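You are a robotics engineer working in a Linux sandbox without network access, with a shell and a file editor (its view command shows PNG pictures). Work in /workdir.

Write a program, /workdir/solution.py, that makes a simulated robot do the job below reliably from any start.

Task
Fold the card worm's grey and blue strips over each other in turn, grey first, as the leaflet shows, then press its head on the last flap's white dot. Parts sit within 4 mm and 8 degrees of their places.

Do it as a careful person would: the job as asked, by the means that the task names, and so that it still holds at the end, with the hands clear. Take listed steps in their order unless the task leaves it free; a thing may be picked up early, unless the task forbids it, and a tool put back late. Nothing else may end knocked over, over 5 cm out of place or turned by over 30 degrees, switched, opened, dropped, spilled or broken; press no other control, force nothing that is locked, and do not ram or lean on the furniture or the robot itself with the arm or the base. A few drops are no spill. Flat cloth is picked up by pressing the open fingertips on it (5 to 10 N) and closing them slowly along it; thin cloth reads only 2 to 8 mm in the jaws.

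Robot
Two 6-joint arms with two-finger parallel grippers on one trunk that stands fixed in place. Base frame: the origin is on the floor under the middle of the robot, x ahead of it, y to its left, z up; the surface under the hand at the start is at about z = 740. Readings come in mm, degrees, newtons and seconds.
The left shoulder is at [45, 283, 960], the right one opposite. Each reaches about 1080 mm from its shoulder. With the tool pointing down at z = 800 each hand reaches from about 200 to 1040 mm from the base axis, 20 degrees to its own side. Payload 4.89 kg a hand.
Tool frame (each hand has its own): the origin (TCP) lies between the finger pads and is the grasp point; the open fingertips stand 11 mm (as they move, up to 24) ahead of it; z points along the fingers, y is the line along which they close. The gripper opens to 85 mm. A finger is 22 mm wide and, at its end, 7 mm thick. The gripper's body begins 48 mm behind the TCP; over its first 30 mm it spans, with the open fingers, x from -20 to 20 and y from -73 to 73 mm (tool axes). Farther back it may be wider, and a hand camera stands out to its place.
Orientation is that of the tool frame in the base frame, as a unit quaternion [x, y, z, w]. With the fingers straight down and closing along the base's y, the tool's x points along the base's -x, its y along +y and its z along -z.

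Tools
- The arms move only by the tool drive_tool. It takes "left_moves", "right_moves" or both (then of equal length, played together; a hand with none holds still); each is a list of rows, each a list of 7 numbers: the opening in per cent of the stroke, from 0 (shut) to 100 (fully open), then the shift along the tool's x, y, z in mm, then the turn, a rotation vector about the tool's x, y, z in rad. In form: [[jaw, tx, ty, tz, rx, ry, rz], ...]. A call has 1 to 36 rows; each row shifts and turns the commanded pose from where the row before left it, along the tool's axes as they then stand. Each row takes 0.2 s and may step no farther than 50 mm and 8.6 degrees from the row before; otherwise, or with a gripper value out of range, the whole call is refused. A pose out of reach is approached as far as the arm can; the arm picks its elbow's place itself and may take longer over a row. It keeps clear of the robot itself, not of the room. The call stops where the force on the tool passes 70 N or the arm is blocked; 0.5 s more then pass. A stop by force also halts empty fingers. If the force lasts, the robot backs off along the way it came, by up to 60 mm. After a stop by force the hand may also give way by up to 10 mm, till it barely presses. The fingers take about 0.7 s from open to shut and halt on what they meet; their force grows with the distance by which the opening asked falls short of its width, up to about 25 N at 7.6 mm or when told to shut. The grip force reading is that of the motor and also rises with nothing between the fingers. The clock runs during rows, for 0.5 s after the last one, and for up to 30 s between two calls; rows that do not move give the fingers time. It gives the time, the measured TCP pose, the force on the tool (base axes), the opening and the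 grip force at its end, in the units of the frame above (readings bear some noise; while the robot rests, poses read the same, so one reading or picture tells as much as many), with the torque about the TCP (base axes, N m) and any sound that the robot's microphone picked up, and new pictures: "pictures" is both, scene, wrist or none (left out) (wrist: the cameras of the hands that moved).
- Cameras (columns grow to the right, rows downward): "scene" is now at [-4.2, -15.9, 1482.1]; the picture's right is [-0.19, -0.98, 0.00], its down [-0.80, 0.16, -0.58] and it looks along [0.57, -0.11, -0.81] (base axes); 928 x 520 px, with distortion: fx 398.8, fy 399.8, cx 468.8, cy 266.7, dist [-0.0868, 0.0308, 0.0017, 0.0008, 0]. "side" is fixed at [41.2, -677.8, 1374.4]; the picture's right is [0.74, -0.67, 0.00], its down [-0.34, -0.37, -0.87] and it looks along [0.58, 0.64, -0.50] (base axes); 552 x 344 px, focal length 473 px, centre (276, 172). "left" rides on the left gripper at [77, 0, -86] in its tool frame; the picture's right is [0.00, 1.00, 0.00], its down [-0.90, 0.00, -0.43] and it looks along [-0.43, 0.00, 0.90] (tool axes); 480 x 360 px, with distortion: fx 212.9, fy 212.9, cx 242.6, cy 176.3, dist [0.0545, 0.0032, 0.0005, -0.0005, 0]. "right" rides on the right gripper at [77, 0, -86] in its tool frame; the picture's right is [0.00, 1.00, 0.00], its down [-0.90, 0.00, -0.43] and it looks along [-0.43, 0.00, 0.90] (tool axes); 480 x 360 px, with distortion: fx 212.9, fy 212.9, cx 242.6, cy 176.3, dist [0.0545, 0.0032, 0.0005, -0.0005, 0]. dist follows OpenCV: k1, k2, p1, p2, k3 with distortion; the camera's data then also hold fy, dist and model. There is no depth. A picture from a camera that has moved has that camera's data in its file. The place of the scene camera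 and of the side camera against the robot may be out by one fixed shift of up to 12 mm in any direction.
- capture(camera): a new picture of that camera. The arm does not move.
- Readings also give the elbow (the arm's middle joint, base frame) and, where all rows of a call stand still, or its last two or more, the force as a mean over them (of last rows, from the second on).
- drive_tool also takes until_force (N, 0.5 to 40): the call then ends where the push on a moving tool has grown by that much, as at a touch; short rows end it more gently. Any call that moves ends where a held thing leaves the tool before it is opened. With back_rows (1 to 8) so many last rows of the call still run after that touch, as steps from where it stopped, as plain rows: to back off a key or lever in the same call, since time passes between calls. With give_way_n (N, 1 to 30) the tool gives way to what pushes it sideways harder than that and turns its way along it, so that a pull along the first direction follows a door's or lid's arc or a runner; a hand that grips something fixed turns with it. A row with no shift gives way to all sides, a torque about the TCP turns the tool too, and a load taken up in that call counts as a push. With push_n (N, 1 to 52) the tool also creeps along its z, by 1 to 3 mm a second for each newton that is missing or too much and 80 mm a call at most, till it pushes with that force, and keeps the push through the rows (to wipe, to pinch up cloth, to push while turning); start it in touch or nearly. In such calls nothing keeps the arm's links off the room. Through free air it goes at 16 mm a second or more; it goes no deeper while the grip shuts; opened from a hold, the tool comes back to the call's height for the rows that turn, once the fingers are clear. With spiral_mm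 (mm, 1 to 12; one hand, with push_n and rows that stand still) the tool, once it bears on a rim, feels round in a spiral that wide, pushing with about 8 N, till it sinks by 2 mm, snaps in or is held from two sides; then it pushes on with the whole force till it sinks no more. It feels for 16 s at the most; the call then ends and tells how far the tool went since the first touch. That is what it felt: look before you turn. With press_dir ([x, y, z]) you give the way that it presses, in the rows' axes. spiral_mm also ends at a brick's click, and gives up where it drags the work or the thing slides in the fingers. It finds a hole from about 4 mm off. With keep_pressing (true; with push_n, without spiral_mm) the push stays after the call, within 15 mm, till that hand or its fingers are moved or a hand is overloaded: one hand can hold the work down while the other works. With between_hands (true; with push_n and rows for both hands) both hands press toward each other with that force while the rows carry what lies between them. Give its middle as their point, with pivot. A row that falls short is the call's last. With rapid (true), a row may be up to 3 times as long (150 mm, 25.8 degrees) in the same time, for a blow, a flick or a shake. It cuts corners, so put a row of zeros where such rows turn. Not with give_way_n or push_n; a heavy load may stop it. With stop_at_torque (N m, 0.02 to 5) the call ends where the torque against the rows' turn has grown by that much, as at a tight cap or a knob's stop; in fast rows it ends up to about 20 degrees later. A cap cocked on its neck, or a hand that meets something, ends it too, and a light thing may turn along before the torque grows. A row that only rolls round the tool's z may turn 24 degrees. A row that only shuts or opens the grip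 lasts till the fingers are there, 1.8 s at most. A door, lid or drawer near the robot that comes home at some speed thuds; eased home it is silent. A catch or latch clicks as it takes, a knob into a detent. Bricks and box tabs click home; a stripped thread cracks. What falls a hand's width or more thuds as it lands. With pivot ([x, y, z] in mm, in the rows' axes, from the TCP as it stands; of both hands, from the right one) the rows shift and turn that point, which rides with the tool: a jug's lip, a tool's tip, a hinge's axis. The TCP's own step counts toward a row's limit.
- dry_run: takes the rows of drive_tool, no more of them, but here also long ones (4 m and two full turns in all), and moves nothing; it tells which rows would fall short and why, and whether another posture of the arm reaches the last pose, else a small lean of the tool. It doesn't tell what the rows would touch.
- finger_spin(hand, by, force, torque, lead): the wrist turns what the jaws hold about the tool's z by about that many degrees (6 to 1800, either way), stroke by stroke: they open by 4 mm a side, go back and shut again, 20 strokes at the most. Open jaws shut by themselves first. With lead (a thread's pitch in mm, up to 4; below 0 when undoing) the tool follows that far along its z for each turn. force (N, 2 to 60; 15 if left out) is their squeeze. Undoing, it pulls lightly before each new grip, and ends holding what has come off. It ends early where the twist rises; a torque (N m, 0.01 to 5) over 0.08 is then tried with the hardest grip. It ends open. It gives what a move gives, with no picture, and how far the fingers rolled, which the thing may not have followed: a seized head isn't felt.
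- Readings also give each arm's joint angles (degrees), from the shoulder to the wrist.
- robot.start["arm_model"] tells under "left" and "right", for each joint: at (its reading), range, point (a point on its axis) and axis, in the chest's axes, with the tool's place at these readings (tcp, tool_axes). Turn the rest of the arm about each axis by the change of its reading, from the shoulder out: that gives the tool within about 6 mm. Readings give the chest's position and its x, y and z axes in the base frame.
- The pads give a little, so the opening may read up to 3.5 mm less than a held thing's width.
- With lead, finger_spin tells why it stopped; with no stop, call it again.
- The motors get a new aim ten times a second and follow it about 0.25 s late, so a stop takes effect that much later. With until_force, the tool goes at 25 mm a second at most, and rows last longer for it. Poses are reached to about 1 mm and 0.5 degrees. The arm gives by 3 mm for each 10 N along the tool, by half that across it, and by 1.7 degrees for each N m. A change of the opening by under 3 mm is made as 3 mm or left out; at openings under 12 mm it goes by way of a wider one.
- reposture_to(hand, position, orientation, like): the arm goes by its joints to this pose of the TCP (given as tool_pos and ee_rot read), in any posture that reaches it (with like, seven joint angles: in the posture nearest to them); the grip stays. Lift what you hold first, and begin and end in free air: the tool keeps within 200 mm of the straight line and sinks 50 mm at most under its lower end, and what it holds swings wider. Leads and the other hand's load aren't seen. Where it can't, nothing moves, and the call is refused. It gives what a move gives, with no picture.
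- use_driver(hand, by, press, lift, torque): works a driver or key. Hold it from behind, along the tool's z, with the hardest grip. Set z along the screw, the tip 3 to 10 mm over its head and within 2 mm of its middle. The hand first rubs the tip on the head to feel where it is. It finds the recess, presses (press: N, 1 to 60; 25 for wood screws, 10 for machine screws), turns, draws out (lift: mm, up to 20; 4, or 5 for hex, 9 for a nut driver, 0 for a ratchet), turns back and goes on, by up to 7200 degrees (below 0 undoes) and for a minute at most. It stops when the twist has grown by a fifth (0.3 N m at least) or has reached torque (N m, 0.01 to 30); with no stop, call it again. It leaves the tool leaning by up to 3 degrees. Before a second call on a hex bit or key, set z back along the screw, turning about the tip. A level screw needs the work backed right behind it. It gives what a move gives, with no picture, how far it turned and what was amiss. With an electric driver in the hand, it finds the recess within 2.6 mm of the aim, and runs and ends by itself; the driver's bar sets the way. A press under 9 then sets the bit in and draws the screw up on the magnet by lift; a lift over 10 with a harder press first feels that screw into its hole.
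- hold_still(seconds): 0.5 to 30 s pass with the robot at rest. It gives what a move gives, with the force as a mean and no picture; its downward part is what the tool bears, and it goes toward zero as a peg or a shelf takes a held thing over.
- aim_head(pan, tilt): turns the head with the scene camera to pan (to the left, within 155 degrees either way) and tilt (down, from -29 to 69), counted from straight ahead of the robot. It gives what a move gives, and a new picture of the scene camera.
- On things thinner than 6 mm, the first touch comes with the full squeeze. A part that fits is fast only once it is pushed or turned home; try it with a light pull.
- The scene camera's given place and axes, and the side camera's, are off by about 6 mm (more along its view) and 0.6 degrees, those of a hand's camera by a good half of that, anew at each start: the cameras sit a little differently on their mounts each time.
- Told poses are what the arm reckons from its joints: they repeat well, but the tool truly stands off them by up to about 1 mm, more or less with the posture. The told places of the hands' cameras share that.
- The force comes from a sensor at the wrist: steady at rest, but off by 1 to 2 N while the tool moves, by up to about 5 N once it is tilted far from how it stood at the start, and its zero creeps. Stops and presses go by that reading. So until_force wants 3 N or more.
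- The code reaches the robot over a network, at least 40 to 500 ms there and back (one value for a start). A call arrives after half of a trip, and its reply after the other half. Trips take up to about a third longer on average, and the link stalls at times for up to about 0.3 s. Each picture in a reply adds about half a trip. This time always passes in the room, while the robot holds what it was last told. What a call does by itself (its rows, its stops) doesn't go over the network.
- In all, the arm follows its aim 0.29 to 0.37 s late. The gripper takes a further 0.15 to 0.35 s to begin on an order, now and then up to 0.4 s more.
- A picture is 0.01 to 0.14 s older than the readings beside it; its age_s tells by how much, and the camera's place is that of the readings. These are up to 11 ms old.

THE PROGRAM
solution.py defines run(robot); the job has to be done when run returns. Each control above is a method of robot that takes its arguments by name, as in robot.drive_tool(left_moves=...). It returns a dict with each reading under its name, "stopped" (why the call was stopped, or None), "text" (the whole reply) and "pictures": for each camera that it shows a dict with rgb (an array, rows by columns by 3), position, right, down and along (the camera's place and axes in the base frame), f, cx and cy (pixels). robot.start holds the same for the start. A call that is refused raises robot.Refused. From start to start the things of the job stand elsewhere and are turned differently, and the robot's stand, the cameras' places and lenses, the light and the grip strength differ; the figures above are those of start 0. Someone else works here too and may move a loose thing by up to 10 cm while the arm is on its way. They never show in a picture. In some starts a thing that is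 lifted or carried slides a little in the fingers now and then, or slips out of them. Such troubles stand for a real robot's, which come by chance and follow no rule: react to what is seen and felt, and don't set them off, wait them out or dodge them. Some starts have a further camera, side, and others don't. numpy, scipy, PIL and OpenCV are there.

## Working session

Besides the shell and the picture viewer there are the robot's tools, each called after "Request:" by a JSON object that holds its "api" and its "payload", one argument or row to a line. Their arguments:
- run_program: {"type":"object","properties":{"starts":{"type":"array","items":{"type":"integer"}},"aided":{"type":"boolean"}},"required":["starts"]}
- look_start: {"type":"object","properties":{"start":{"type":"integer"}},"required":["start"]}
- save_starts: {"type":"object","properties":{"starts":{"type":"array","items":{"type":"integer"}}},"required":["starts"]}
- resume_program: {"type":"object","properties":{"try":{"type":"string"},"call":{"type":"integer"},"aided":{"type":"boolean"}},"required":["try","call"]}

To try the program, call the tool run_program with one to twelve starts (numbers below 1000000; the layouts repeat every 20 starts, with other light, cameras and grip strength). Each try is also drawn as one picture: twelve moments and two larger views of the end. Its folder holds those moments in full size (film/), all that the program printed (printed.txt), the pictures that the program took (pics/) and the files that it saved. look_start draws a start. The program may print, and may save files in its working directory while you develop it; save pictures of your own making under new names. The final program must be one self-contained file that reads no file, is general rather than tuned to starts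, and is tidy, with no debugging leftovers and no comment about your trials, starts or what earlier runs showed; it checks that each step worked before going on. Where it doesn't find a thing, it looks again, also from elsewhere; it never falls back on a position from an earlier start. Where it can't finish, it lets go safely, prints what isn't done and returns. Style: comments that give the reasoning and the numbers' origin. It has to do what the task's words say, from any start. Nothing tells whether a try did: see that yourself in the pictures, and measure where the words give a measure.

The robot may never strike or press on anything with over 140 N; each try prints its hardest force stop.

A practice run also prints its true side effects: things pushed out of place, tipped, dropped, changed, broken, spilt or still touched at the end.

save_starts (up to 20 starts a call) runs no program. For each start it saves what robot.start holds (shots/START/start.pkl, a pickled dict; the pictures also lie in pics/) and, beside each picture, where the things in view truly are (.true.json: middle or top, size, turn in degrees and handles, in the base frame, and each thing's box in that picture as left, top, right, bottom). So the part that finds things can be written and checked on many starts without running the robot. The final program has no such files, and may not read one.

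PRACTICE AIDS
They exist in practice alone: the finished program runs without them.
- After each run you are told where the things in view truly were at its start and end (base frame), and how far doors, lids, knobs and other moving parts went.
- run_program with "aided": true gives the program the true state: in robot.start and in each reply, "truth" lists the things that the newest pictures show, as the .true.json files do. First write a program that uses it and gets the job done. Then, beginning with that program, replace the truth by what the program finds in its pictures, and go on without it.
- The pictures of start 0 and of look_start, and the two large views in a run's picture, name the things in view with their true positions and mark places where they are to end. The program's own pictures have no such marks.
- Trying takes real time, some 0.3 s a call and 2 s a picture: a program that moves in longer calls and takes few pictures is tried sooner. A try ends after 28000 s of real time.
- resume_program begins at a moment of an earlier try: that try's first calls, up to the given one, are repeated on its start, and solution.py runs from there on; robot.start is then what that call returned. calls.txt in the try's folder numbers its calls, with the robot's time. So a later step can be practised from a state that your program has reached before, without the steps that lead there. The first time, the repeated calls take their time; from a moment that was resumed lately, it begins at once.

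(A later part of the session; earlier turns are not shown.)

```bash
cd /workdir && sed -n 420,830p worm.py
```

```text
def strip_angle(views, worm, fold):
    """How far this fold's strip is turned: the angle at which the views show its colour; or None."""
    flap = worm.turned(90 * fold)
    colour = (GREY, BLUE)[fold % 2]
    # Points well inside the card's edges, and short of its far end, which sags.
    reach, across = (x.ravel() for x in np.meshgrid(np.linspace(12, min(strip_length(fold) - 5, 110), 16),
                                                    np.linspace(-16, 16, 7)))
    angles = np.arange(-20, 195, 2)
    shares = []
    for angle in np.radians(angles):
        points = flap(np.c_[HINGE + reach * math.cos(angle), across, hinge_height(fold) + reach * math.sin(angle)])
        seen = np.concatenate([view.colour_at(points) for view in views])
        # Points behind the black fingers don't count, as long as most of one view's worth is left.
        shares.append(np.sum(seen == colour) / max(np.sum(seen < OTHER), 0.8 * len(points)))
    best = max(shares)  # the grey pads and the other strip may hide half of the rest
    return np.median(angles[np.array(shares) > best - 0.02]) if best > 0.4 else None


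def find_dome(view, board, height):
    """The head's rough foot point, from a yellow patch of about its 1400 square mm; or None."""
    best, foot = -np.inf, None
    for blob in view.blobs(YELLOW):
        moments = cv2.moments(cv2.convexHull(blob.astype(np.int32)))
        if moments["m00"] < 12:
            continue
        middle = view.cast(np.array([moments["m10"], moments["m01"]]) / moments["m00"], height + HEAD_MIDDLE)
        area = moments["m00"] / view.scale(middle) ** 2
        merit = area / 100 + min(board.margin(middle), 0)  # a patch on the board beats one beside it
        if board.may_hold(middle) and 600 < area < 2600 and merit > best:
            best, foot = merit, middle - HEAD_MIDDLE * UP
    return foot


def find_head(view, board, height):
    """The place of a head that stands upright at this height, from its two red tips; or None."""
    dome = find_dome(view, board, height)
    if dome is None:
        return None
    tips = [view.cast(blob.mean(axis=0), height + HEAD_TIPS[0, 2]) for blob in view.blobs(RED)]
    tips = [tip for tip in tips if apart(tip, dome) < 25][:2]
    if len(tips) < 2 or abs(apart(*tips) - apart(*HEAD_TIPS)) > 3:
        return None

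    def doubt(head):
        # The tips lean toward the back, and the eyes are not yellow: both tell the face's side.
        eyes = head([eye + (0, across, 0) for eye in HEAD_EYES for across in (-3.5, 0, 3.5)])
        return apart(head.origin, dome) + 4 * np.mean(view.colour_at(eyes) == YELLOW)

    headings = [heading_of(tips[0] - tips[1]) + side for side in (90, -90)]
    head = min((Place(Place(np.mean(tips, axis=0), heading)(-HEAD_TIPS.mean(axis=0)), heading)
                for heading in headings), key=doubt)
    return head if apart(head.origin, dome) < 6 else None


def locate_head(views, board, height):
    """The head's place from two opposite views, at the height where they agree; or None.

    It may stand on anything from the table beside the board to the finished stack.
    """
    best, head = 4.0, None  # the views may differ by their cameras' errors, 2 mm each
    for level in range(-12, 46, 2):
        one, other = (find_head(view, board, height + level) for view in views)
        if one and other and one.near(other, 6, 10):
            doubt = apart(one.origin, other.origin) - (1.5 if level in (0, STACK_TOP) else 0)
            if doubt < best:
                best, head = doubt, Place((one.origin + other.origin) / 2,
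                                          one.heading + wrap(other.heading - one.heading) / 2)
    return head


def locate_fallen_head(views, board, height):
    """The middle of a head in any posture, and those of its red tips that show; or None."""
    pairs = [[find_dome(view, board, height + level) for view in views] for level in range(-12, 56, 2)]
    pairs = [(one, other) for one, other in pairs if one is not None and other is not None and apart(one, other) < 4]
    if not pairs:
        return None
    middle = np.mean(min(pairs, key=lambda pair: apart(*pair)), axis=0) + HEAD_MIDDLE * UP
    tips = [view.cast(blob.mean(axis=0), middle[2]) for view in views for blob in view.blobs(RED)]
    return middle, [tip for tip in tips if apart(tip, middle) < 42 and board.may_hold(tip)]


# -------------------------------------------------------------------------------- arms

def upright(heading):
    """Tool axes with the fingers straight down and the camera toward a heading."""
    return np.column_stack([toward(heading), toward(heading - 90), -UP])


def wrist_heading(heading):
    """The same heading, counted so that the way between two of them avoids the wrist's stops."""
    middle = sum(WRIST_RANGE) / 2
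    return middle + wrap(heading - middle)


def shut_tip(point, axes):
    """The tool's pose that puts the tip of the shut fingers at a point."""
    return point - SHUT_TIP * axes[:, 2], axes


def lower_tip(point, axes):
    """The tool's pose that puts the lower of the open fingertips (11 ahead of the TCP) at a point."""
    return point + STROKE / 2 * np.sign(axes[2, 1]) * axes[:, 1] - 11 * axes[:, 2], axes


class Arm:
    """One arm. Rows count from the commanded pose, so that is tracked in aim as (position, axes)."""

    def __init__(self, robot, readings, name):
        self.robot, self.readings, self.name = robot, readings, name
        self.jaw = 100.0
        self.clasping = False
        self.aim = self.pose()

    def pose(self):
        return (np.array(self.readings[self.name + "_tool_pos"], float),
                Rotation.from_quat(self.readings[self.name + "_ee_rot"]).as_matrix())

    def place(self):
        position, axes = self.pose()
        return Place(position, wrist_heading(heading_of(axes[:, 0])))

    def width(self):
        return self.readings[self.name + "_grip_width"]

    def is_upright(self):
        return self.aim[1][2, 2] < -0.95

    def tip_height(self):
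        """The lowest edge of the shut fingertips, which are 7 mm thick each."""
        position, axes = self.pose()
        return position[2] + SHUT_TIP * axes[2, 2] - 7 * abs(axes[2, 1])

    def slanted(self, heading, slope=44.0):
        """Tool axes for reaching in from a heading, one finger above the other.

        The camera then stands out level, on the side that the wrist can turn to. At about
        45 degrees both hands fit round the stack and their bodies stay off the board.
        """
        along = -(toward(heading) * math.cos(math.radians(slope)) + UP * math.sin(math.radians(slope)))
        camera = toward(heading + (90 if self.name == "left" else -90))
        return np.column_stack([camera, np.cross(along, camera), along])

    def route(self, *stops, step=40.0):
        """Poses, one for each row of 0.2 s, straight through the stops (poses, or bare positions)."""
        path, (position, axes) = [], self.aim
        for stop in stops:
            goal, goal_axes = stop if isinstance(stop, tuple) else (stop, axes)
            turn = Rotation.from_matrix(axes.T @ goal_axes).as_rotvec()
            degrees = math.degrees(np.linalg.norm(turn))
            count = math.ceil(max(np.linalg.norm(goal - position) / step, degrees / 8, 1))  # a row allows 8.6
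            path += [(position + (goal - position) * part, axes @ Rotation.from_rotvec(turn * part).as_matrix())
                     for part in np.arange(1, count + 1) / count]
            position, axes = goal, goal_axes
        return path

    def swing(self, goal, heading, step=40.0):
        """A route to an upright pose. A long turn goes in halves, lest it take the short way round."""
        start, first = self.aim[0], wrist_heading(heading_of(self.aim[1][:, 0]))
        parts = (0.5, 1) if abs(heading - first) > 120 else (1,)
        return self.route(*[(start + (goal - start) * part, upright(first + (heading - first) * part))
                            for part in parts], step=step)

    def rows(self, path):
        rows = []
        for position, axes in path:
            shift = self.aim[1].T @ (position - self.aim[0])
            turn = Rotation.from_matrix(self.aim[1].T @ axes).as_rotvec()
            rows.append([float(value) for value in (self.jaw, *shift, *turn)])
            self.aim = (position, axes)
        return rows

    def follow(self, path, **options):
        return drive({self: path}, **options)

    def go(self, *stops, step=40.0):
        self.follow(self.route(*stops, step=step))

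    def creep(self, goal, force, step):
        """Move until the goal or a touch; tells whether it touched. Hard things want steps under 1 mm."""
        return self.follow(self.route(goal, step=step), until_force=force)

    def press(self, force, path, keep=False):
        """Push straight down along a path. The robot shifts the aim meanwhile, so ease() must follow."""
        self.follow(path, push_n=force, press_dir=[float(x) for x in -UP @ self.aim[1]], keep_pressing=keep)

    def ease(self, shift):
        """Move out of contact and take the pose reached there as the aim."""
        path = self.route(self.aim[0] + shift, step=8)
        self.follow(path + path[-1:], exact=False)
        self.aim = self.pose()

    def grip(self, jaw):
        self.jaw, self.clasping = jaw, False
        self.follow([self.aim])

    def clasp(self, width):
        """Shut on a thing. The force is full at 7.6 mm short of its width, so ask for 12: jaws
        that shut farther would shoot a slipping thing out."""
        self.grip(100 * (width - 12) / STROKE)
        self.clasping = True

    def holds(self):
        """Whether something keeps the clasping jaws 3 to 16 mm from the opening asked."""
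        return self.clasping and 3 < self.width() - self.jaw * STROKE / 100 < 16

    def let_go(self):
        """Open by 6 mm a side only, so that the fingers push nothing beside them."""
        self.grip(min(100 * (self.width() + 12) / STROKE, 100))


def drive(paths, exact=True, **options):
    """Play the arms' paths together. Tells whether an awaited touch came; any other stop is Trouble."""
    arms = list(paths)
    robot, readings = arms[0].robot, arms[0].readings
    count = max(len(path) for path in paths.values())
    padded = {arm: path + path[-1:] * (count - len(path)) for arm, path in paths.items()}
    for start in range(0, count, 36):  # the most rows that a call takes
        moves = {arm.name + "_moves": arm.rows(padded[arm][start:start + 36]) for arm in arms}
        readings.update(robot.drive_tool(**moves, **options))
        if readings["stopped"]:
            for arm in arms:
                arm.aim = arm.pose()
            if "until_force" in options:
                return True
            raise Trouble(readings["stopped"])
    if exact and "push_n" not in options:
        for arm in arms:
            if np.linalg.norm(arm.pose()[0] - arm.aim[0]) > 8:  # more than the arm gives under 25 N
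                raise Trouble("the %s hand fell short of its aim" % arm.name)
    return False


# ----------------------------------------------------------------------------- the job

class Job:
    """The steps of the job. Those that take a round number look first, act if there is
    something left to do, and return True once they have seen that nothing is."""

    def __init__(self, robot):
        self.robot, self.readings = robot, dict(robot.start)
        self.left, self.right = Arm(robot, self.readings, "left"), Arm(robot, self.readings, "right")
        self.eyes = Eyes(robot)
        self.height = BOARD_TOP
        self.board = self.worm = self.dome = None
        self.done = 0  # folds made and checked
        self.glued = False

    def insist(self, step, rounds):
        """Repeat a step until it has seen its work done. After trouble the hands back off first."""
        for number in range(rounds):
            try:
                if step(number):
                    return
                reason = "the check kept failing"
            except (Trouble, self.robot.Refused) as trouble:
                reason = str(trouble)
                self.withdraw()
        raise GiveUp(reason)

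    def withdraw(self):
        """Set down what is held and lift the hands clear: the folding one before the pinning one."""
        self.readings.update(self.robot.hold_still(seconds=1))  # emptied jaws shut in this time
        clear = self.height + 135
        for arm in self.hands() if self.worm else (self.left, self.right):
            position, axes = arm.aim = arm.pose()
            try:
                if arm.holds():
                    arm.creep(np.array([*position[:2], self.height + 10]), 3, 0.8)
                if arm.clasping:
                    arm.let_go()
                if position[2] < clear:
                    if not arm.is_upright():
                        arm.ease(-35 * axes[:, 2])  # out from under the strip, or it would lift it
                    arm.ease(UP * max(clear - arm.aim[0][2], 0))
            except Trouble:
                continue

    def park(self):
        paths = {}
        for arm in (self.left, self.right):
            arm.jaw = 100
            goal = np.array(PARK[arm.name])
            paths[arm] = arm.swing(goal, 180) if arm.is_upright() else arm.route((goal, upright(180)))
        drive(paths)

    # Finding things

    def hover(self, point, heading, rise):
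        """Bring the right hand's camera nearly straight over a point, clear of the fingers' outline."""
        arm = self.right
        arm.jaw = 100
        goal = point - 45 * toward(heading) + rise * UP
        if apart(goal, arm.aim[0]) > 150:  # a long way is made high above the parts
            arm.follow(arm.swing(np.array([*goal[:2], max(goal[2], self.height + 130)]), heading))
        arm.follow(arm.swing(goal, heading))

    def look_from_both_sides(self, point, *cameras):
        """Views with the hand turned by half a turn between them, so that its camera's errors cancel."""
        views = []
        for heading in (270, 90):
            self.hover(point, heading, 110)  # the fingertips pass 13 mm over a head on the stack
            views += self.eyes.look(*cameras)
        return views

    def survey(self):
        """Find the board, the worm and its head anew: from several aims of the robot's head,
        and failing that with the hand's camera over each quarter of the board."""
        self.park()
        self.worm = self.dome = None
        for aim in ((0, 60), (-20, 50), (20, 50), (0, 60)):
            self.eyes.aim_head(*aim)
            view, = self.eyes.look("scene")
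            self.board = find_board(view, self.height) or self.board
            if self.board and self.search(view):
                return
        if not self.board:
            raise Trouble("the board is not in sight")
        for along, across in ((-40, -110), (-40, 110), (60, 110), (60, -110)):
            self.hover(self.board.place(along, across, 0), 180, 200)
            if self.search(*self.eyes.look("right")):
                return
        raise Trouble("the worm or its head is not in sight")

    def search(self, view):
        self.worm = find_leaf(view, self.board, self.height) or self.worm
        self.track_head([view])
        return self.worm and self.dome is not None

    def track_head(self, views):
        for view in views:
            dome = find_dome(view, self.board, self.height)
            if dome is not None:
                self.dome = dome
                return

    def measure_worm(self):
        """Fix the worm's place to about 1 mm. Returns the hand's two views."""
        views = self.look_from_both_sides(self.worm.origin, "right", "scene")
        worm = self.eyes.find_worm(views, self.board, self.height, hand_views=2)
        if worm is None:
            raise Trouble("the worm is not where it was seen")
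        self.worm = worm
        return views[::2]

    def measure_head(self, views=None):
        """The place of the upright head. One that has fallen over is stood up for the next round."""
        views = views or self.look_from_both_sides(self.dome, "right")
        head = locate_head(views, self.board, self.height)
        if head:
            return head
        fallen = not self.glued and locate_fallen_head(views, self.board, self.height)
        if fallen:
            self.stand_head_up(*fallen)
        raise Trouble("the head did not stand upright where it was seen")

    def free_spots(self):
        """Points of the board with room for the head and the fingers round it."""
        spots = self.board.grid(self.height, 10).reshape(-1, 3)
        return spots[(self.board.margin(spots) > 30) & (self.board.to_leaflet(spots) > 60)
                     & (gap(spots, self.worm(footprint(self.done))) > 55)]

    def calibrate(self, _):
        """Feel the board at its emptiest spot; a finger under a strip has only 8 mm to spare."""
        self.survey()
        spots = self.free_spots()
        room = np.minimum(gap(spots, np.vstack([self.worm(footprint(0)), self.dome])), 2 * self.board.margin(spots))
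        spot, arm = spots[room.argmax()], self.right
        arm.jaw = 0
        arm.go(spot + 130 * UP, spot + (SHUT_TIP + 52) * UP, step=25)
        touched = (arm.creep(spot + (SHUT_TIP + 12) * UP, 4, 3)
                   or arm.creep(spot + (SHUT_TIP - 12) * UP, 4, 0.6))
        felt = arm.tip_height()
        arm.ease(90 * UP)
        if not touched or abs(felt - BOARD_TOP) > 8:
            raise Trouble("the finger did not meet the bare board")
        self.height = self.worm.origin[2] = self.dome[2] = felt
        self.measure_worm()
        return True

    # Making room

    def work_place(self):
        """As far from the robot as the leaflet allows, and as near to its middle as the board does."""
        far_edge = self.board.place(self.board.half_size[0], 0, 0)
        return Place((far_edge[0] - WORK_GAP, np.clip(0, far_edge[1] - 110, far_edge[1] + 110), self.height),
                     WORK_HEADING)

    def worm_way(self):
        """The worm's places on the way to its work place, the strips 15 mm off platform and leaflet."""
        start, goal = self.worm, self.work_place()
        if start.near(goal, 15, 6):
            return []
        turn, shape = wrap(goal.heading - start.heading), footprint(self.done)
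        count = math.ceil(max(abs(turn) / 4, apart(start.origin, goal.origin) / 10))
        way = []
        for part in np.arange(1, count + 1) / count:
            place = Place(start.origin + (goal.origin - start.origin) * part, start.heading + turn * part)
            points = place(shape)
            shift = min(max(PLATFORM_FRONT + 15 - points[:, 0].min(), 0), self.board.to_leaflet(points).min() - 15)
            way.append(Place(place.origin + (shift, 0, 0), place.heading))
        return way

    def clear_of_way(self, spots):
        """Room to spare between a head at these spots and the moving worm (its radius and 20 mm)."""
        shape = footprint(self.done)
        return gap(spots, [place(shape) for place in [self.worm] + self.worm_way()]) - 40

    def clear_of_folds(self, spots):
        """The same toward the strips still to be laid, and the low hands within 170 mm of the stack."""
        work = (self.worm_way() or [self.worm])[-1]
        strips = np.vstack([work(footprint(done)) for done in range(self.done, FOLDS + 1)])
```

```bash
cd /workdir && sed -n 830,1202p worm.py
```

```text
        strips = np.vstack([work(footprint(done)) for done in range(self.done, FOLDS + 1)])
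        return np.minimum(gap(spots, strips) - 45, gap(spots, work.origin) - 170)

    def arrange(self, _):
        """Make the next move toward: the worm at its work place, the head out of the way."""
        self.survey()
        if self.worm_way():
            if self.clear_of_way(self.dome) > 0:
                self.move_worm()
                return False
        elif self.clear_of_folds(self.dome) > 0:
            self.measure_worm()
            return True
        # The worm's way counts most, as the head can be moved again; then a short carry.
        spots = self.free_spots()
        merit = (3 * np.minimum(self.clear_of_way(spots), 20) + np.minimum(self.clear_of_folds(spots), 20)
                 - 0.02 * gap(spots, self.dome) - 0.05 * np.abs(spots[:, 0] - self.work_place().origin[0]))
        self.take_head(self.measure_head(), 0)
        self.put_head_down(spots[merit.argmax()])
        return False

    def move_worm(self):
        """Carry the worm by its leaf, 4 mm above the board."""
        arm = self.right
        turn = wrap(WORK_HEADING - self.worm.heading)
        heading = min((WORK_HEADING - turn, WORK_HEADING + 180 - turn),
                      key=lambda each: max(WRIST_RANGE[0] - each, each - WRIST_RANGE[1], -15))
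        self.hover(self.worm(LEAF_GRIP), heading, 70)
        views = self.eyes.look("right", "scene")
        worm = self.eyes.find_worm(views, self.board, self.height)
        if not (worm and worm.near(self.worm, 20, 10)):
            raise Trouble("the worm is not where it was seen")
        heading += wrap(worm.heading - self.worm.heading)
        self.worm = worm
        self.track_head(views[::-1])
        if self.clear_of_way(self.dome) < -10:
            raise Trouble("the head stands in the worm's way")
        arm.go((worm(LEAF_GRIP) + 45 * UP, upright(heading)))
        if arm.creep(worm(LEAF_GRIP), 4, 2.5):
            raise Trouble("the fingers met something beside the leaf")
        arm.clasp(LEAF_GRIP_WIDTH)
        if not arm.holds():
            raise Trouble("the leaf is not in the jaws")
        arm.go(*[(place(LEAF_GRIP) + 4 * UP, upright(heading + place.heading - worm.heading))
                 for place in [worm] + self.worm_way()], step=12)
        arm.creep(arm.aim[0] - 4 * UP, 3, 0.6)
        arm.let_go()
        arm.ease(90 * UP)

    def take_head(self, head, turn):
        """Grip the upright head so that the wrist can then turn it by so much."""
        shapes = self.worm(footprint(self.done)), self.worm(card_footprint(self.done))

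        def merit(heading):
            # First room for the fingers (22 wide, to 40 off the axis) beside the worm, or at least
            # beside its card, and for the camera and the knuckles before the leaflet, which leans
            # away; then an easy wrist.
            hand = Place(head.origin, heading)
            fingers = hand([(x, y, 0) for x in (-11, 0, 11) for y in (-40, -27, 27, 40)])
            body = hand([(100, 0, 0), (0, 60, 0), (0, -60, 0)])
            return (sum(min(gap(fingers, shape).min(), 15) for shape in shapes)
                    + min(self.board.to_leaflet(body).min() + 25, 0)
                    - 0.01 * abs(heading + turn / 2 - sum(WRIST_RANGE) / 2))

        low, high = WRIST_RANGE
        heading = max((each for each in range(low, high + 1, 5) if low <= each + turn <= high), key=merit)
        self.grip_head(head(0, 0, HEAD_GRIP), heading)

    def grip_head(self, point, heading, slack=0):
        """Come down round the head and shut the jaws. A touch may end the way so much early."""
        arm = self.right
        arm.jaw = 63  # 6 mm to spare on either side
        arm.follow(arm.swing(point + 52 * UP, heading))
        if arm.creep(point, 4, 2.5) and arm.aim[0][2] >= point[2] + slack:
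            raise Trouble("the fingers met something beside the head")
        arm.clasp(HEAD_WIDTH)
        if not arm.holds():
            raise Trouble("the head is not in the jaws")

    def put_head_down(self, spot, heading=None, tilt=0):
        """Carry the head to a spot of the board, only as high as its way asks, and set it down by touch.

        Given a heading, the hand first turns to it and tilts by so much, camera up.
        """
        arm, goal = self.right, spot + HEAD_GRIP * UP
        over_worm = gap(np.linspace(arm.aim[0], goal, 40), self.worm(footprint(self.done))).min() < 42
        height = max(goal[2] + (40 + 5 * self.done if over_worm else 12), arm.aim[0][2] + 4)
        arm.go(np.array([*arm.aim[0][:2], height]), np.array([*goal[:2], height]), step=20)
        if heading is not None:
            arm.follow(arm.swing(arm.aim[0], heading))
            arm.go((arm.aim[0], upright(heading) @ Rotation.from_euler("y", tilt, degrees=True).as_matrix()))
        arm.go(np.array([*goal[:2], min(height, goal[2] + 22)]), step=20)  # a fallen head may hang so much lower
        arm.creep(goal, 3, 0.6)
        arm.let_go()
        arm.ease(70 * UP)

    def stand_head_up(self, middle, tips):
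        """Take a fallen head across its foot to the bare board, and tip it upright if it lies on its side.

        It lies at 100 degrees and falls onto its foot from under 55, so a tilt of the hand by 65 will do.
        The hand can tilt that far only with its camera up, which must be on the feelers' side.
        A head that leans on the worm, upright or upside down, settles by itself on the bare board.
        """
        lean = np.mean(tips, axis=0) - middle if tips else unit((middle - self.worm.origin) * (1, 1, 0))
        lying = np.linalg.norm(lean) > 23  # the tips are 31 from the middle, so this is over 45 degrees
        heading = wrist_heading(heading_of(lean))
        in_range = WRIST_RANGE[0] <= heading <= WRIST_RANGE[1]
        # The pads reach 20 past the TCP. They must cover the widest ring, which is toward the foot,
        # and stay off the board, which is nearest where the head leans with its tips up.
        point = middle - 0.15 * lean + (18 if tips and not lying else 11) * UP
        self.grip_head(point, heading if in_range else wrist_heading(heading + 180), slack=8)
        # 70 mm of room for the head to rock and for the tilted hand, which lies low for 120 mm to the
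        # right of it. Nearer than x = 370, that pose would fold the arm against the robot's body.
        spots, shape = self.free_spots(), self.worm(footprint(self.done))
        room = np.min([gap(spots - (0, right, 0), shape) for right in (0, 60, 120)]
                      + [self.board.margin(spots), self.board.to_leaflet(spots) - 40, spots[:, 0] - 300], axis=0)
        spot = spots[np.argmax(np.minimum(room, 70) - 0.02 * gap(spots, middle))]
        if not lying:
            self.put_head_down(spot)
        elif in_range:
            self.put_head_down(spot, 90, 65)
        else:
            self.put_head_down(spot, 330)  # still lying, but turned so that the next grip can tilt it

    # Folding. Points are given in the flap's frame: x along the strip that is to be folded,
    # from the stack's middle, and y toward the folding hand.

    def flap(self):
        return self.worm.turned(90 * self.done)

    def hands(self):
        """The folding hand, which comes from the side of the other strip, and the pinning hand."""
        return (self.left, self.right) if self.flap().axes[1, 1] > 0 else (self.right, self.left)

    def stand_by(self):
        """Both hands wait above their sides of the strip, with the worm in their cameras."""
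        flap, paths = self.flap(), {}
        for arm, side in zip(self.hands(), (1, -1)):
            arm.jaw = 0
            paths[arm] = arm.route(shut_tip(flap(0, 60 * side, 110), arm.slanted(flap.heading + 90 * side, 60)))
        drive(paths)

    def inspect(self):
        """Find the worm anew and return the angle of the strip in turn, or None."""
        self.stand_by()
        views = self.eyes.look(*CAMERAS)
        worm = self.eyes.find_worm(views, self.board, self.height)
        if worm is None:
            return None
        self.worm = worm
        self.track_head(views)
        return strip_angle(views, worm, self.done)

    def fold(self, number):
        if not self.worm or self.dome is None:
            self.insist(self.arrange, 10)
        angle = self.inspect() if number else 0  # the first round follows a look, with the strip flat
        if angle is not None and angle >= FOLDED:
            return True
        if angle is None or not self.worm.near(self.work_place(), 25, 9) or self.clear_of_folds(self.dome) < -15:
            self.insist(self.arrange, 10)
            return False
        # The card takes a crease from 15 N on; press with nearly twice that, and more if it sprang back.
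        self.turn_flap(angle, 28 + 5 * min(number, 3))
        return (self.inspect() or 0) >= FOLDED

    def pin(self, arm, over, point):
        """Come down by way of over on a point of the worm, and keep 14 N on it, since it lies loose."""
        axes = arm.slanted(self.flap().heading - 90)
        arm.go(shut_tip(over, axes), shut_tip(point + 14 * UP, axes), step=15)
        if not arm.creep(arm.aim[0] - 20 * UP, 4, 1.25) or abs(arm.tip_height() - point[2]) > 6:
            raise Trouble("the worm is not under the pinning finger")
        arm.press(14, [arm.aim] * 8, keep=True)

    def turn_flap(self, angle, force):
        """Lay the strip over the stack, from the angle at which it stands, and press its crease."""
        flap, top = self.flap(), hinge_height(self.done)
        folder, pinner = self.hands()
        axes = folder.slanted(flap.heading + 90)
        self.stand_by()

        def behind_strip(degrees, across=12):
            # The fingertip stays on the flap next to the crease; farther out it would bend the next one.
            radius = np.interp(degrees, (0, 90, 150), (40, 34, 24))
            return shut_tip(flap(HINGE + radius * math.cos(math.radians(degrees)), across,
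                                 top + radius * math.sin(math.radians(degrees))), axes)

        def pin_leaf():
            # Beside the stack, and far enough inside the rim not to tip the leaf; its tail has more room.
            across = (32, 34, 32, 40)[self.done % 4]
            self.pin(pinner, flap(-5, -across, top + 12), flap(0, -across, LEAF_THICK))

        # A rising strip would open the folds under it and, just past upright, wedge on their edge.
        # So the stack is pinned until the flap needs the finger's room, at about 120 degrees.
        low = angle < 120
        if low:
            self.pin(pinner, flap(-10, -20, top + 45), flap(-10, -10, top))
        else:
            pin_leaf()
        pinned = self.eyes.find_worm(self.eyes.look(folder.name), self.board, self.height, learn=False)
        if not (pinned and pinned.near(self.worm, 5, 7)):
            raise Trouble("the worm has moved")
        if angle < 22:
            self.raise_strip(folder)

        start = max(angle - 32, 10)  # the fingertip's corner takes up 32 degrees of the arc
        if start > 10:
            beside, _ = behind_strip(start, 45)
            folder.go((beside + 40 * UP, axes), beside, behind_strip(start), step=15)
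        else:
            # In under the raised strip; where the leaf's tail lies below, farther out and above that.
            along, up = (80, 19) if self.done % 4 == 2 else (70, top - 17)
            folder.go(*[shut_tip(flap(point), axes) for point in
                        ((along, 42, up + 40), (along, 42, up), (along, 12, up))], step=15)
        if low:
            folder.go(*[behind_strip(degrees) for degrees in np.arange(98, start - 1, -8)[::-1]], step=8)
            pinner.ease(8 * UP)
            pin_leaf()
            start = 98
        folder.go(*[behind_strip(degrees) for degrees in np.arange(146, start, -8)[::-1]], step=8)
        self.press_crease(folder, force)
        folder.go(shut_tip(flap(30, 45, top + 35), axes))
        pinner.ease(15 * UP - 8 * flap.axes[1])

    def raise_strip(self, folder):
        """Bend the flat strip up with the lower finger of the open hand.

        Only one finger fits under it. Held near 70 degrees for some seconds, the card comes back
        to about 30, which lets the shut fingers in.
        """
        flap, top = self.flap(), hinge_height(self.done)
        axes = folder.slanted(flap.heading + 90)
        # The fingertip passes just above the board, or above the leaf's tail for the short last strip.
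        along, up, entry = 68, (8, 8, 9.3, 10, 10, 10, 19)[self.done], axes
        if self.done == 2:
            # Here the long grey strip hangs low over the tail: go in past the tail, flatter, and
            # turned by 20 degrees to keep the wrist off the leaflet.
            along, entry = 88, folder.slanted(flap.heading + 110, 33)

        folder.go(shut_tip(flap(along, 45, up + 90), entry))
        folder.grip(100)
        folder.go(lower_tip(flap(along, 30, up + 30), entry), lower_tip(flap(along, 30, up), entry), step=25)
        folder.go(lower_tip(flap(along, 10, up), entry), step=10)
        folder.go(lower_tip(flap(along, 10, up + 20), entry), lower_tip(flap(60, 10, top + 18), axes),
                  lower_tip(flap(50, 10, top + 26), axes), step=6)
        self.robot.hold_still(seconds=5)
        folder.go(*[lower_tip(flap(point), axes) for point in
                    ((75, 10, top + 5), (75, 38, top + 5), (55, 38, top + 45))], step=15)
        folder.grip(0)

    def press_crease(self, folder, force):
        """Press with the fingertips' 22 mm edge laid across the crease.

        Only force within 3 mm of the crease sets it. So the edge starts tilted onto the crease
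        and rocks level, which also lays the flap flat.
        """
        flap, top = self.flap(), hinge_height(self.done)
        axes = folder.slanted(flap.heading + 90)
        edge_to_tip = 5 * UP - 4.9 * flap.axes[1]  # 7 mm of finger, at the hand's slope

        def rocked(edge, degrees):
            tilt = Rotation.from_rotvec(math.radians(degrees) * flap.axes[1]).as_matrix()
            return shut_tip(edge + tilt @ edge_to_tip, tilt @ axes)

        folder.go(rocked(flap(HINGE + 0.5, 14, top + 8), 3), step=8)
        if not folder.creep(folder.aim[0] - 14 * UP, 4, 1.25):
            raise Trouble("the crease is not under the finger")
        edge = folder.aim[0] - rocked(0, 3)[0]
        tilts = np.r_[[3] * 7, np.arange(3, -1.1, -0.5), -1]  # seven rows for the force to build up
        folder.press(force, [rocked(edge, degrees) for degrees in tilts])
        folder.ease(25 * UP)

    # The head

    def dot(self):
        """The head's place: on the stack's middle, facing the way the blue strip first lay (leaflet)."""
        return Place(self.worm(0, 0, STACK_TOP), self.worm.heading + 90)

    def head_in_jaws(self, view):
        """Where the head shows in the right hand's level frame, if it is upright between the pads."""
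        hand = self.right.place()
        head = self.right.holds() and find_head(view, self.board, hand.origin[2] - HEAD_GRIP)
        return head.seen_from(hand) if head else None

    def set_head(self, _):
        arm = self.right
        self.survey()
        views = self.measure_worm()
        # A head on the board is at least 67 off the stack's middle; one on top shows about 30 off.
        head = self.measure_head(views if apart(self.dome, self.worm.origin) < 50 else None)
        on_stack = abs(head.origin[2] - self.dot().origin[2]) < 5
        # The task allows 4 mm and 8 degrees; the rest is left for the error of this look.
        if self.glued and on_stack and head.near(self.dot(), 2.8, 5.5):
            return True

        self.glued = False
        self.take_head(head, wrap(self.dot().heading - head.heading))
        hand, held = arm.place(), self.head_in_jaws(*self.eyes.look("right"))
        if on_stack:
            arm.press(18, [arm.aim] * 15)  # a hard press and a quick lift part the glue, if it had taken
            arm.ease(CARRY_HEIGHT * UP)
        if not (held and held.near(head.seen_from(hand), 5, 15)):
            self.start_head_anew("the head is askew in the jaws")
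        # The jaws centre the head between them; along the pads the look from above is the truer one.
        seat = hand.local(head.origin) * (1, 0, 1)
        heading = wrist_heading(self.dot().heading - held.heading)
        goal = Place(self.dot().origin, heading)(-seat)
        arm.go(np.array([*arm.aim[0][:2], goal[2] + CARRY_HEIGHT]), step=12)
        arm.follow(arm.swing(goal + CARRY_HEIGHT * UP, heading, step=20))

        views = self.eyes.look("right", "scene")
        worm = self.eyes.find_worm(views, self.board, self.height, learn=False)
        carried = self.head_in_jaws(views[0])
        if not (worm and worm.near(self.worm, 3, 5) and carried and carried.near(held, 10, 30)):
            self.worm = worm or self.worm
            self.start_head_anew("the worm has moved, or the head hangs askew")
        arm.go(goal + 12 * UP, step=8)
        arm.creep(goal + 0.5 * UP, 3, 0.7)
        # A head that slid in the jaws is only set down here, to be measured and gripped anew.
        if carried.near(held, 2, 3.5):
            self.glued = any(self.glue(force) for force in (4.5, 4, 5, 4.5, 4, 6, 3.5, 8))
        arm.let_go()
        arm.ease(70 * UP)
        return False

    def start_head_anew(self, reason):
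        """Stand the held head on the nearest free spot of the board, and end this round."""
        spots = self.free_spots()
        self.put_head_down(spots[gap(spots, self.right.aim[0]).argmin()])
        raise Trouble(reason)

    def glue(self, force):
        """Press the held head on the dot for 3 s and tell whether it sticks.

        The glue takes from about 3 N on. A bond made under much more than 5 N tears again as the
        card springs back, and the arm meters so small a force only roughly, hence the test:
        with the load off, the head is nudged aside, and a glued worm comes along.
        """
        arm, nudge = self.right, 8 * self.worm.axes[0]
        (x, y, _), axes = arm.aim
        arm.press(force, [arm.aim] * 15)
        self.robot.hold_still(seconds=1)
        pressed = arm.pose()[0][2]
        arm.ease(4 * UP)
        # The press shifted only the aim's height. Keep the rest, lest the head wander with each attempt.
        lifted = np.array([x, y, arm.aim[0][2]])
        arm.aim = (lifted, axes)
        arm.go(lifted + nudge, step=3)
        worm = self.eyes.find_worm(self.eyes.look("right"), self.board, self.height, learn=False)
        stuck = bool(worm) and apart(worm.origin, self.worm.origin + nudge) < 4
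        if worm and not stuck and worm.near(self.worm, 5, 5):  # a loose worm may be dragged a little
            lifted, self.worm = lifted + worm.origin - self.worm.origin, worm
        arm.go(lifted, np.array([*lifted[:2], pressed + 0.7]), step=2)
        return stuck


def run(robot):
    job = Job(robot)
    try:
        job.insist(job.calibrate, 4)
        job.insist(job.arrange, 12)
        while job.done < FOLDS:
            job.insist(job.fold, 7)
            job.done += 1
        job.insist(job.set_head, 10)
        print("Done: seven folds, and the head is glued on the dot.")
    except GiveUp as reason:
        print("Not done: %d of the %d folds, and gluing the head on its dot (%s)."
              % (FOLDS - job.done, FOLDS, reason))
    try:
        job.park()
    except (Trouble, robot.Refused) as trouble:
        print("The hands are off the work but not parked:", trouble)
```

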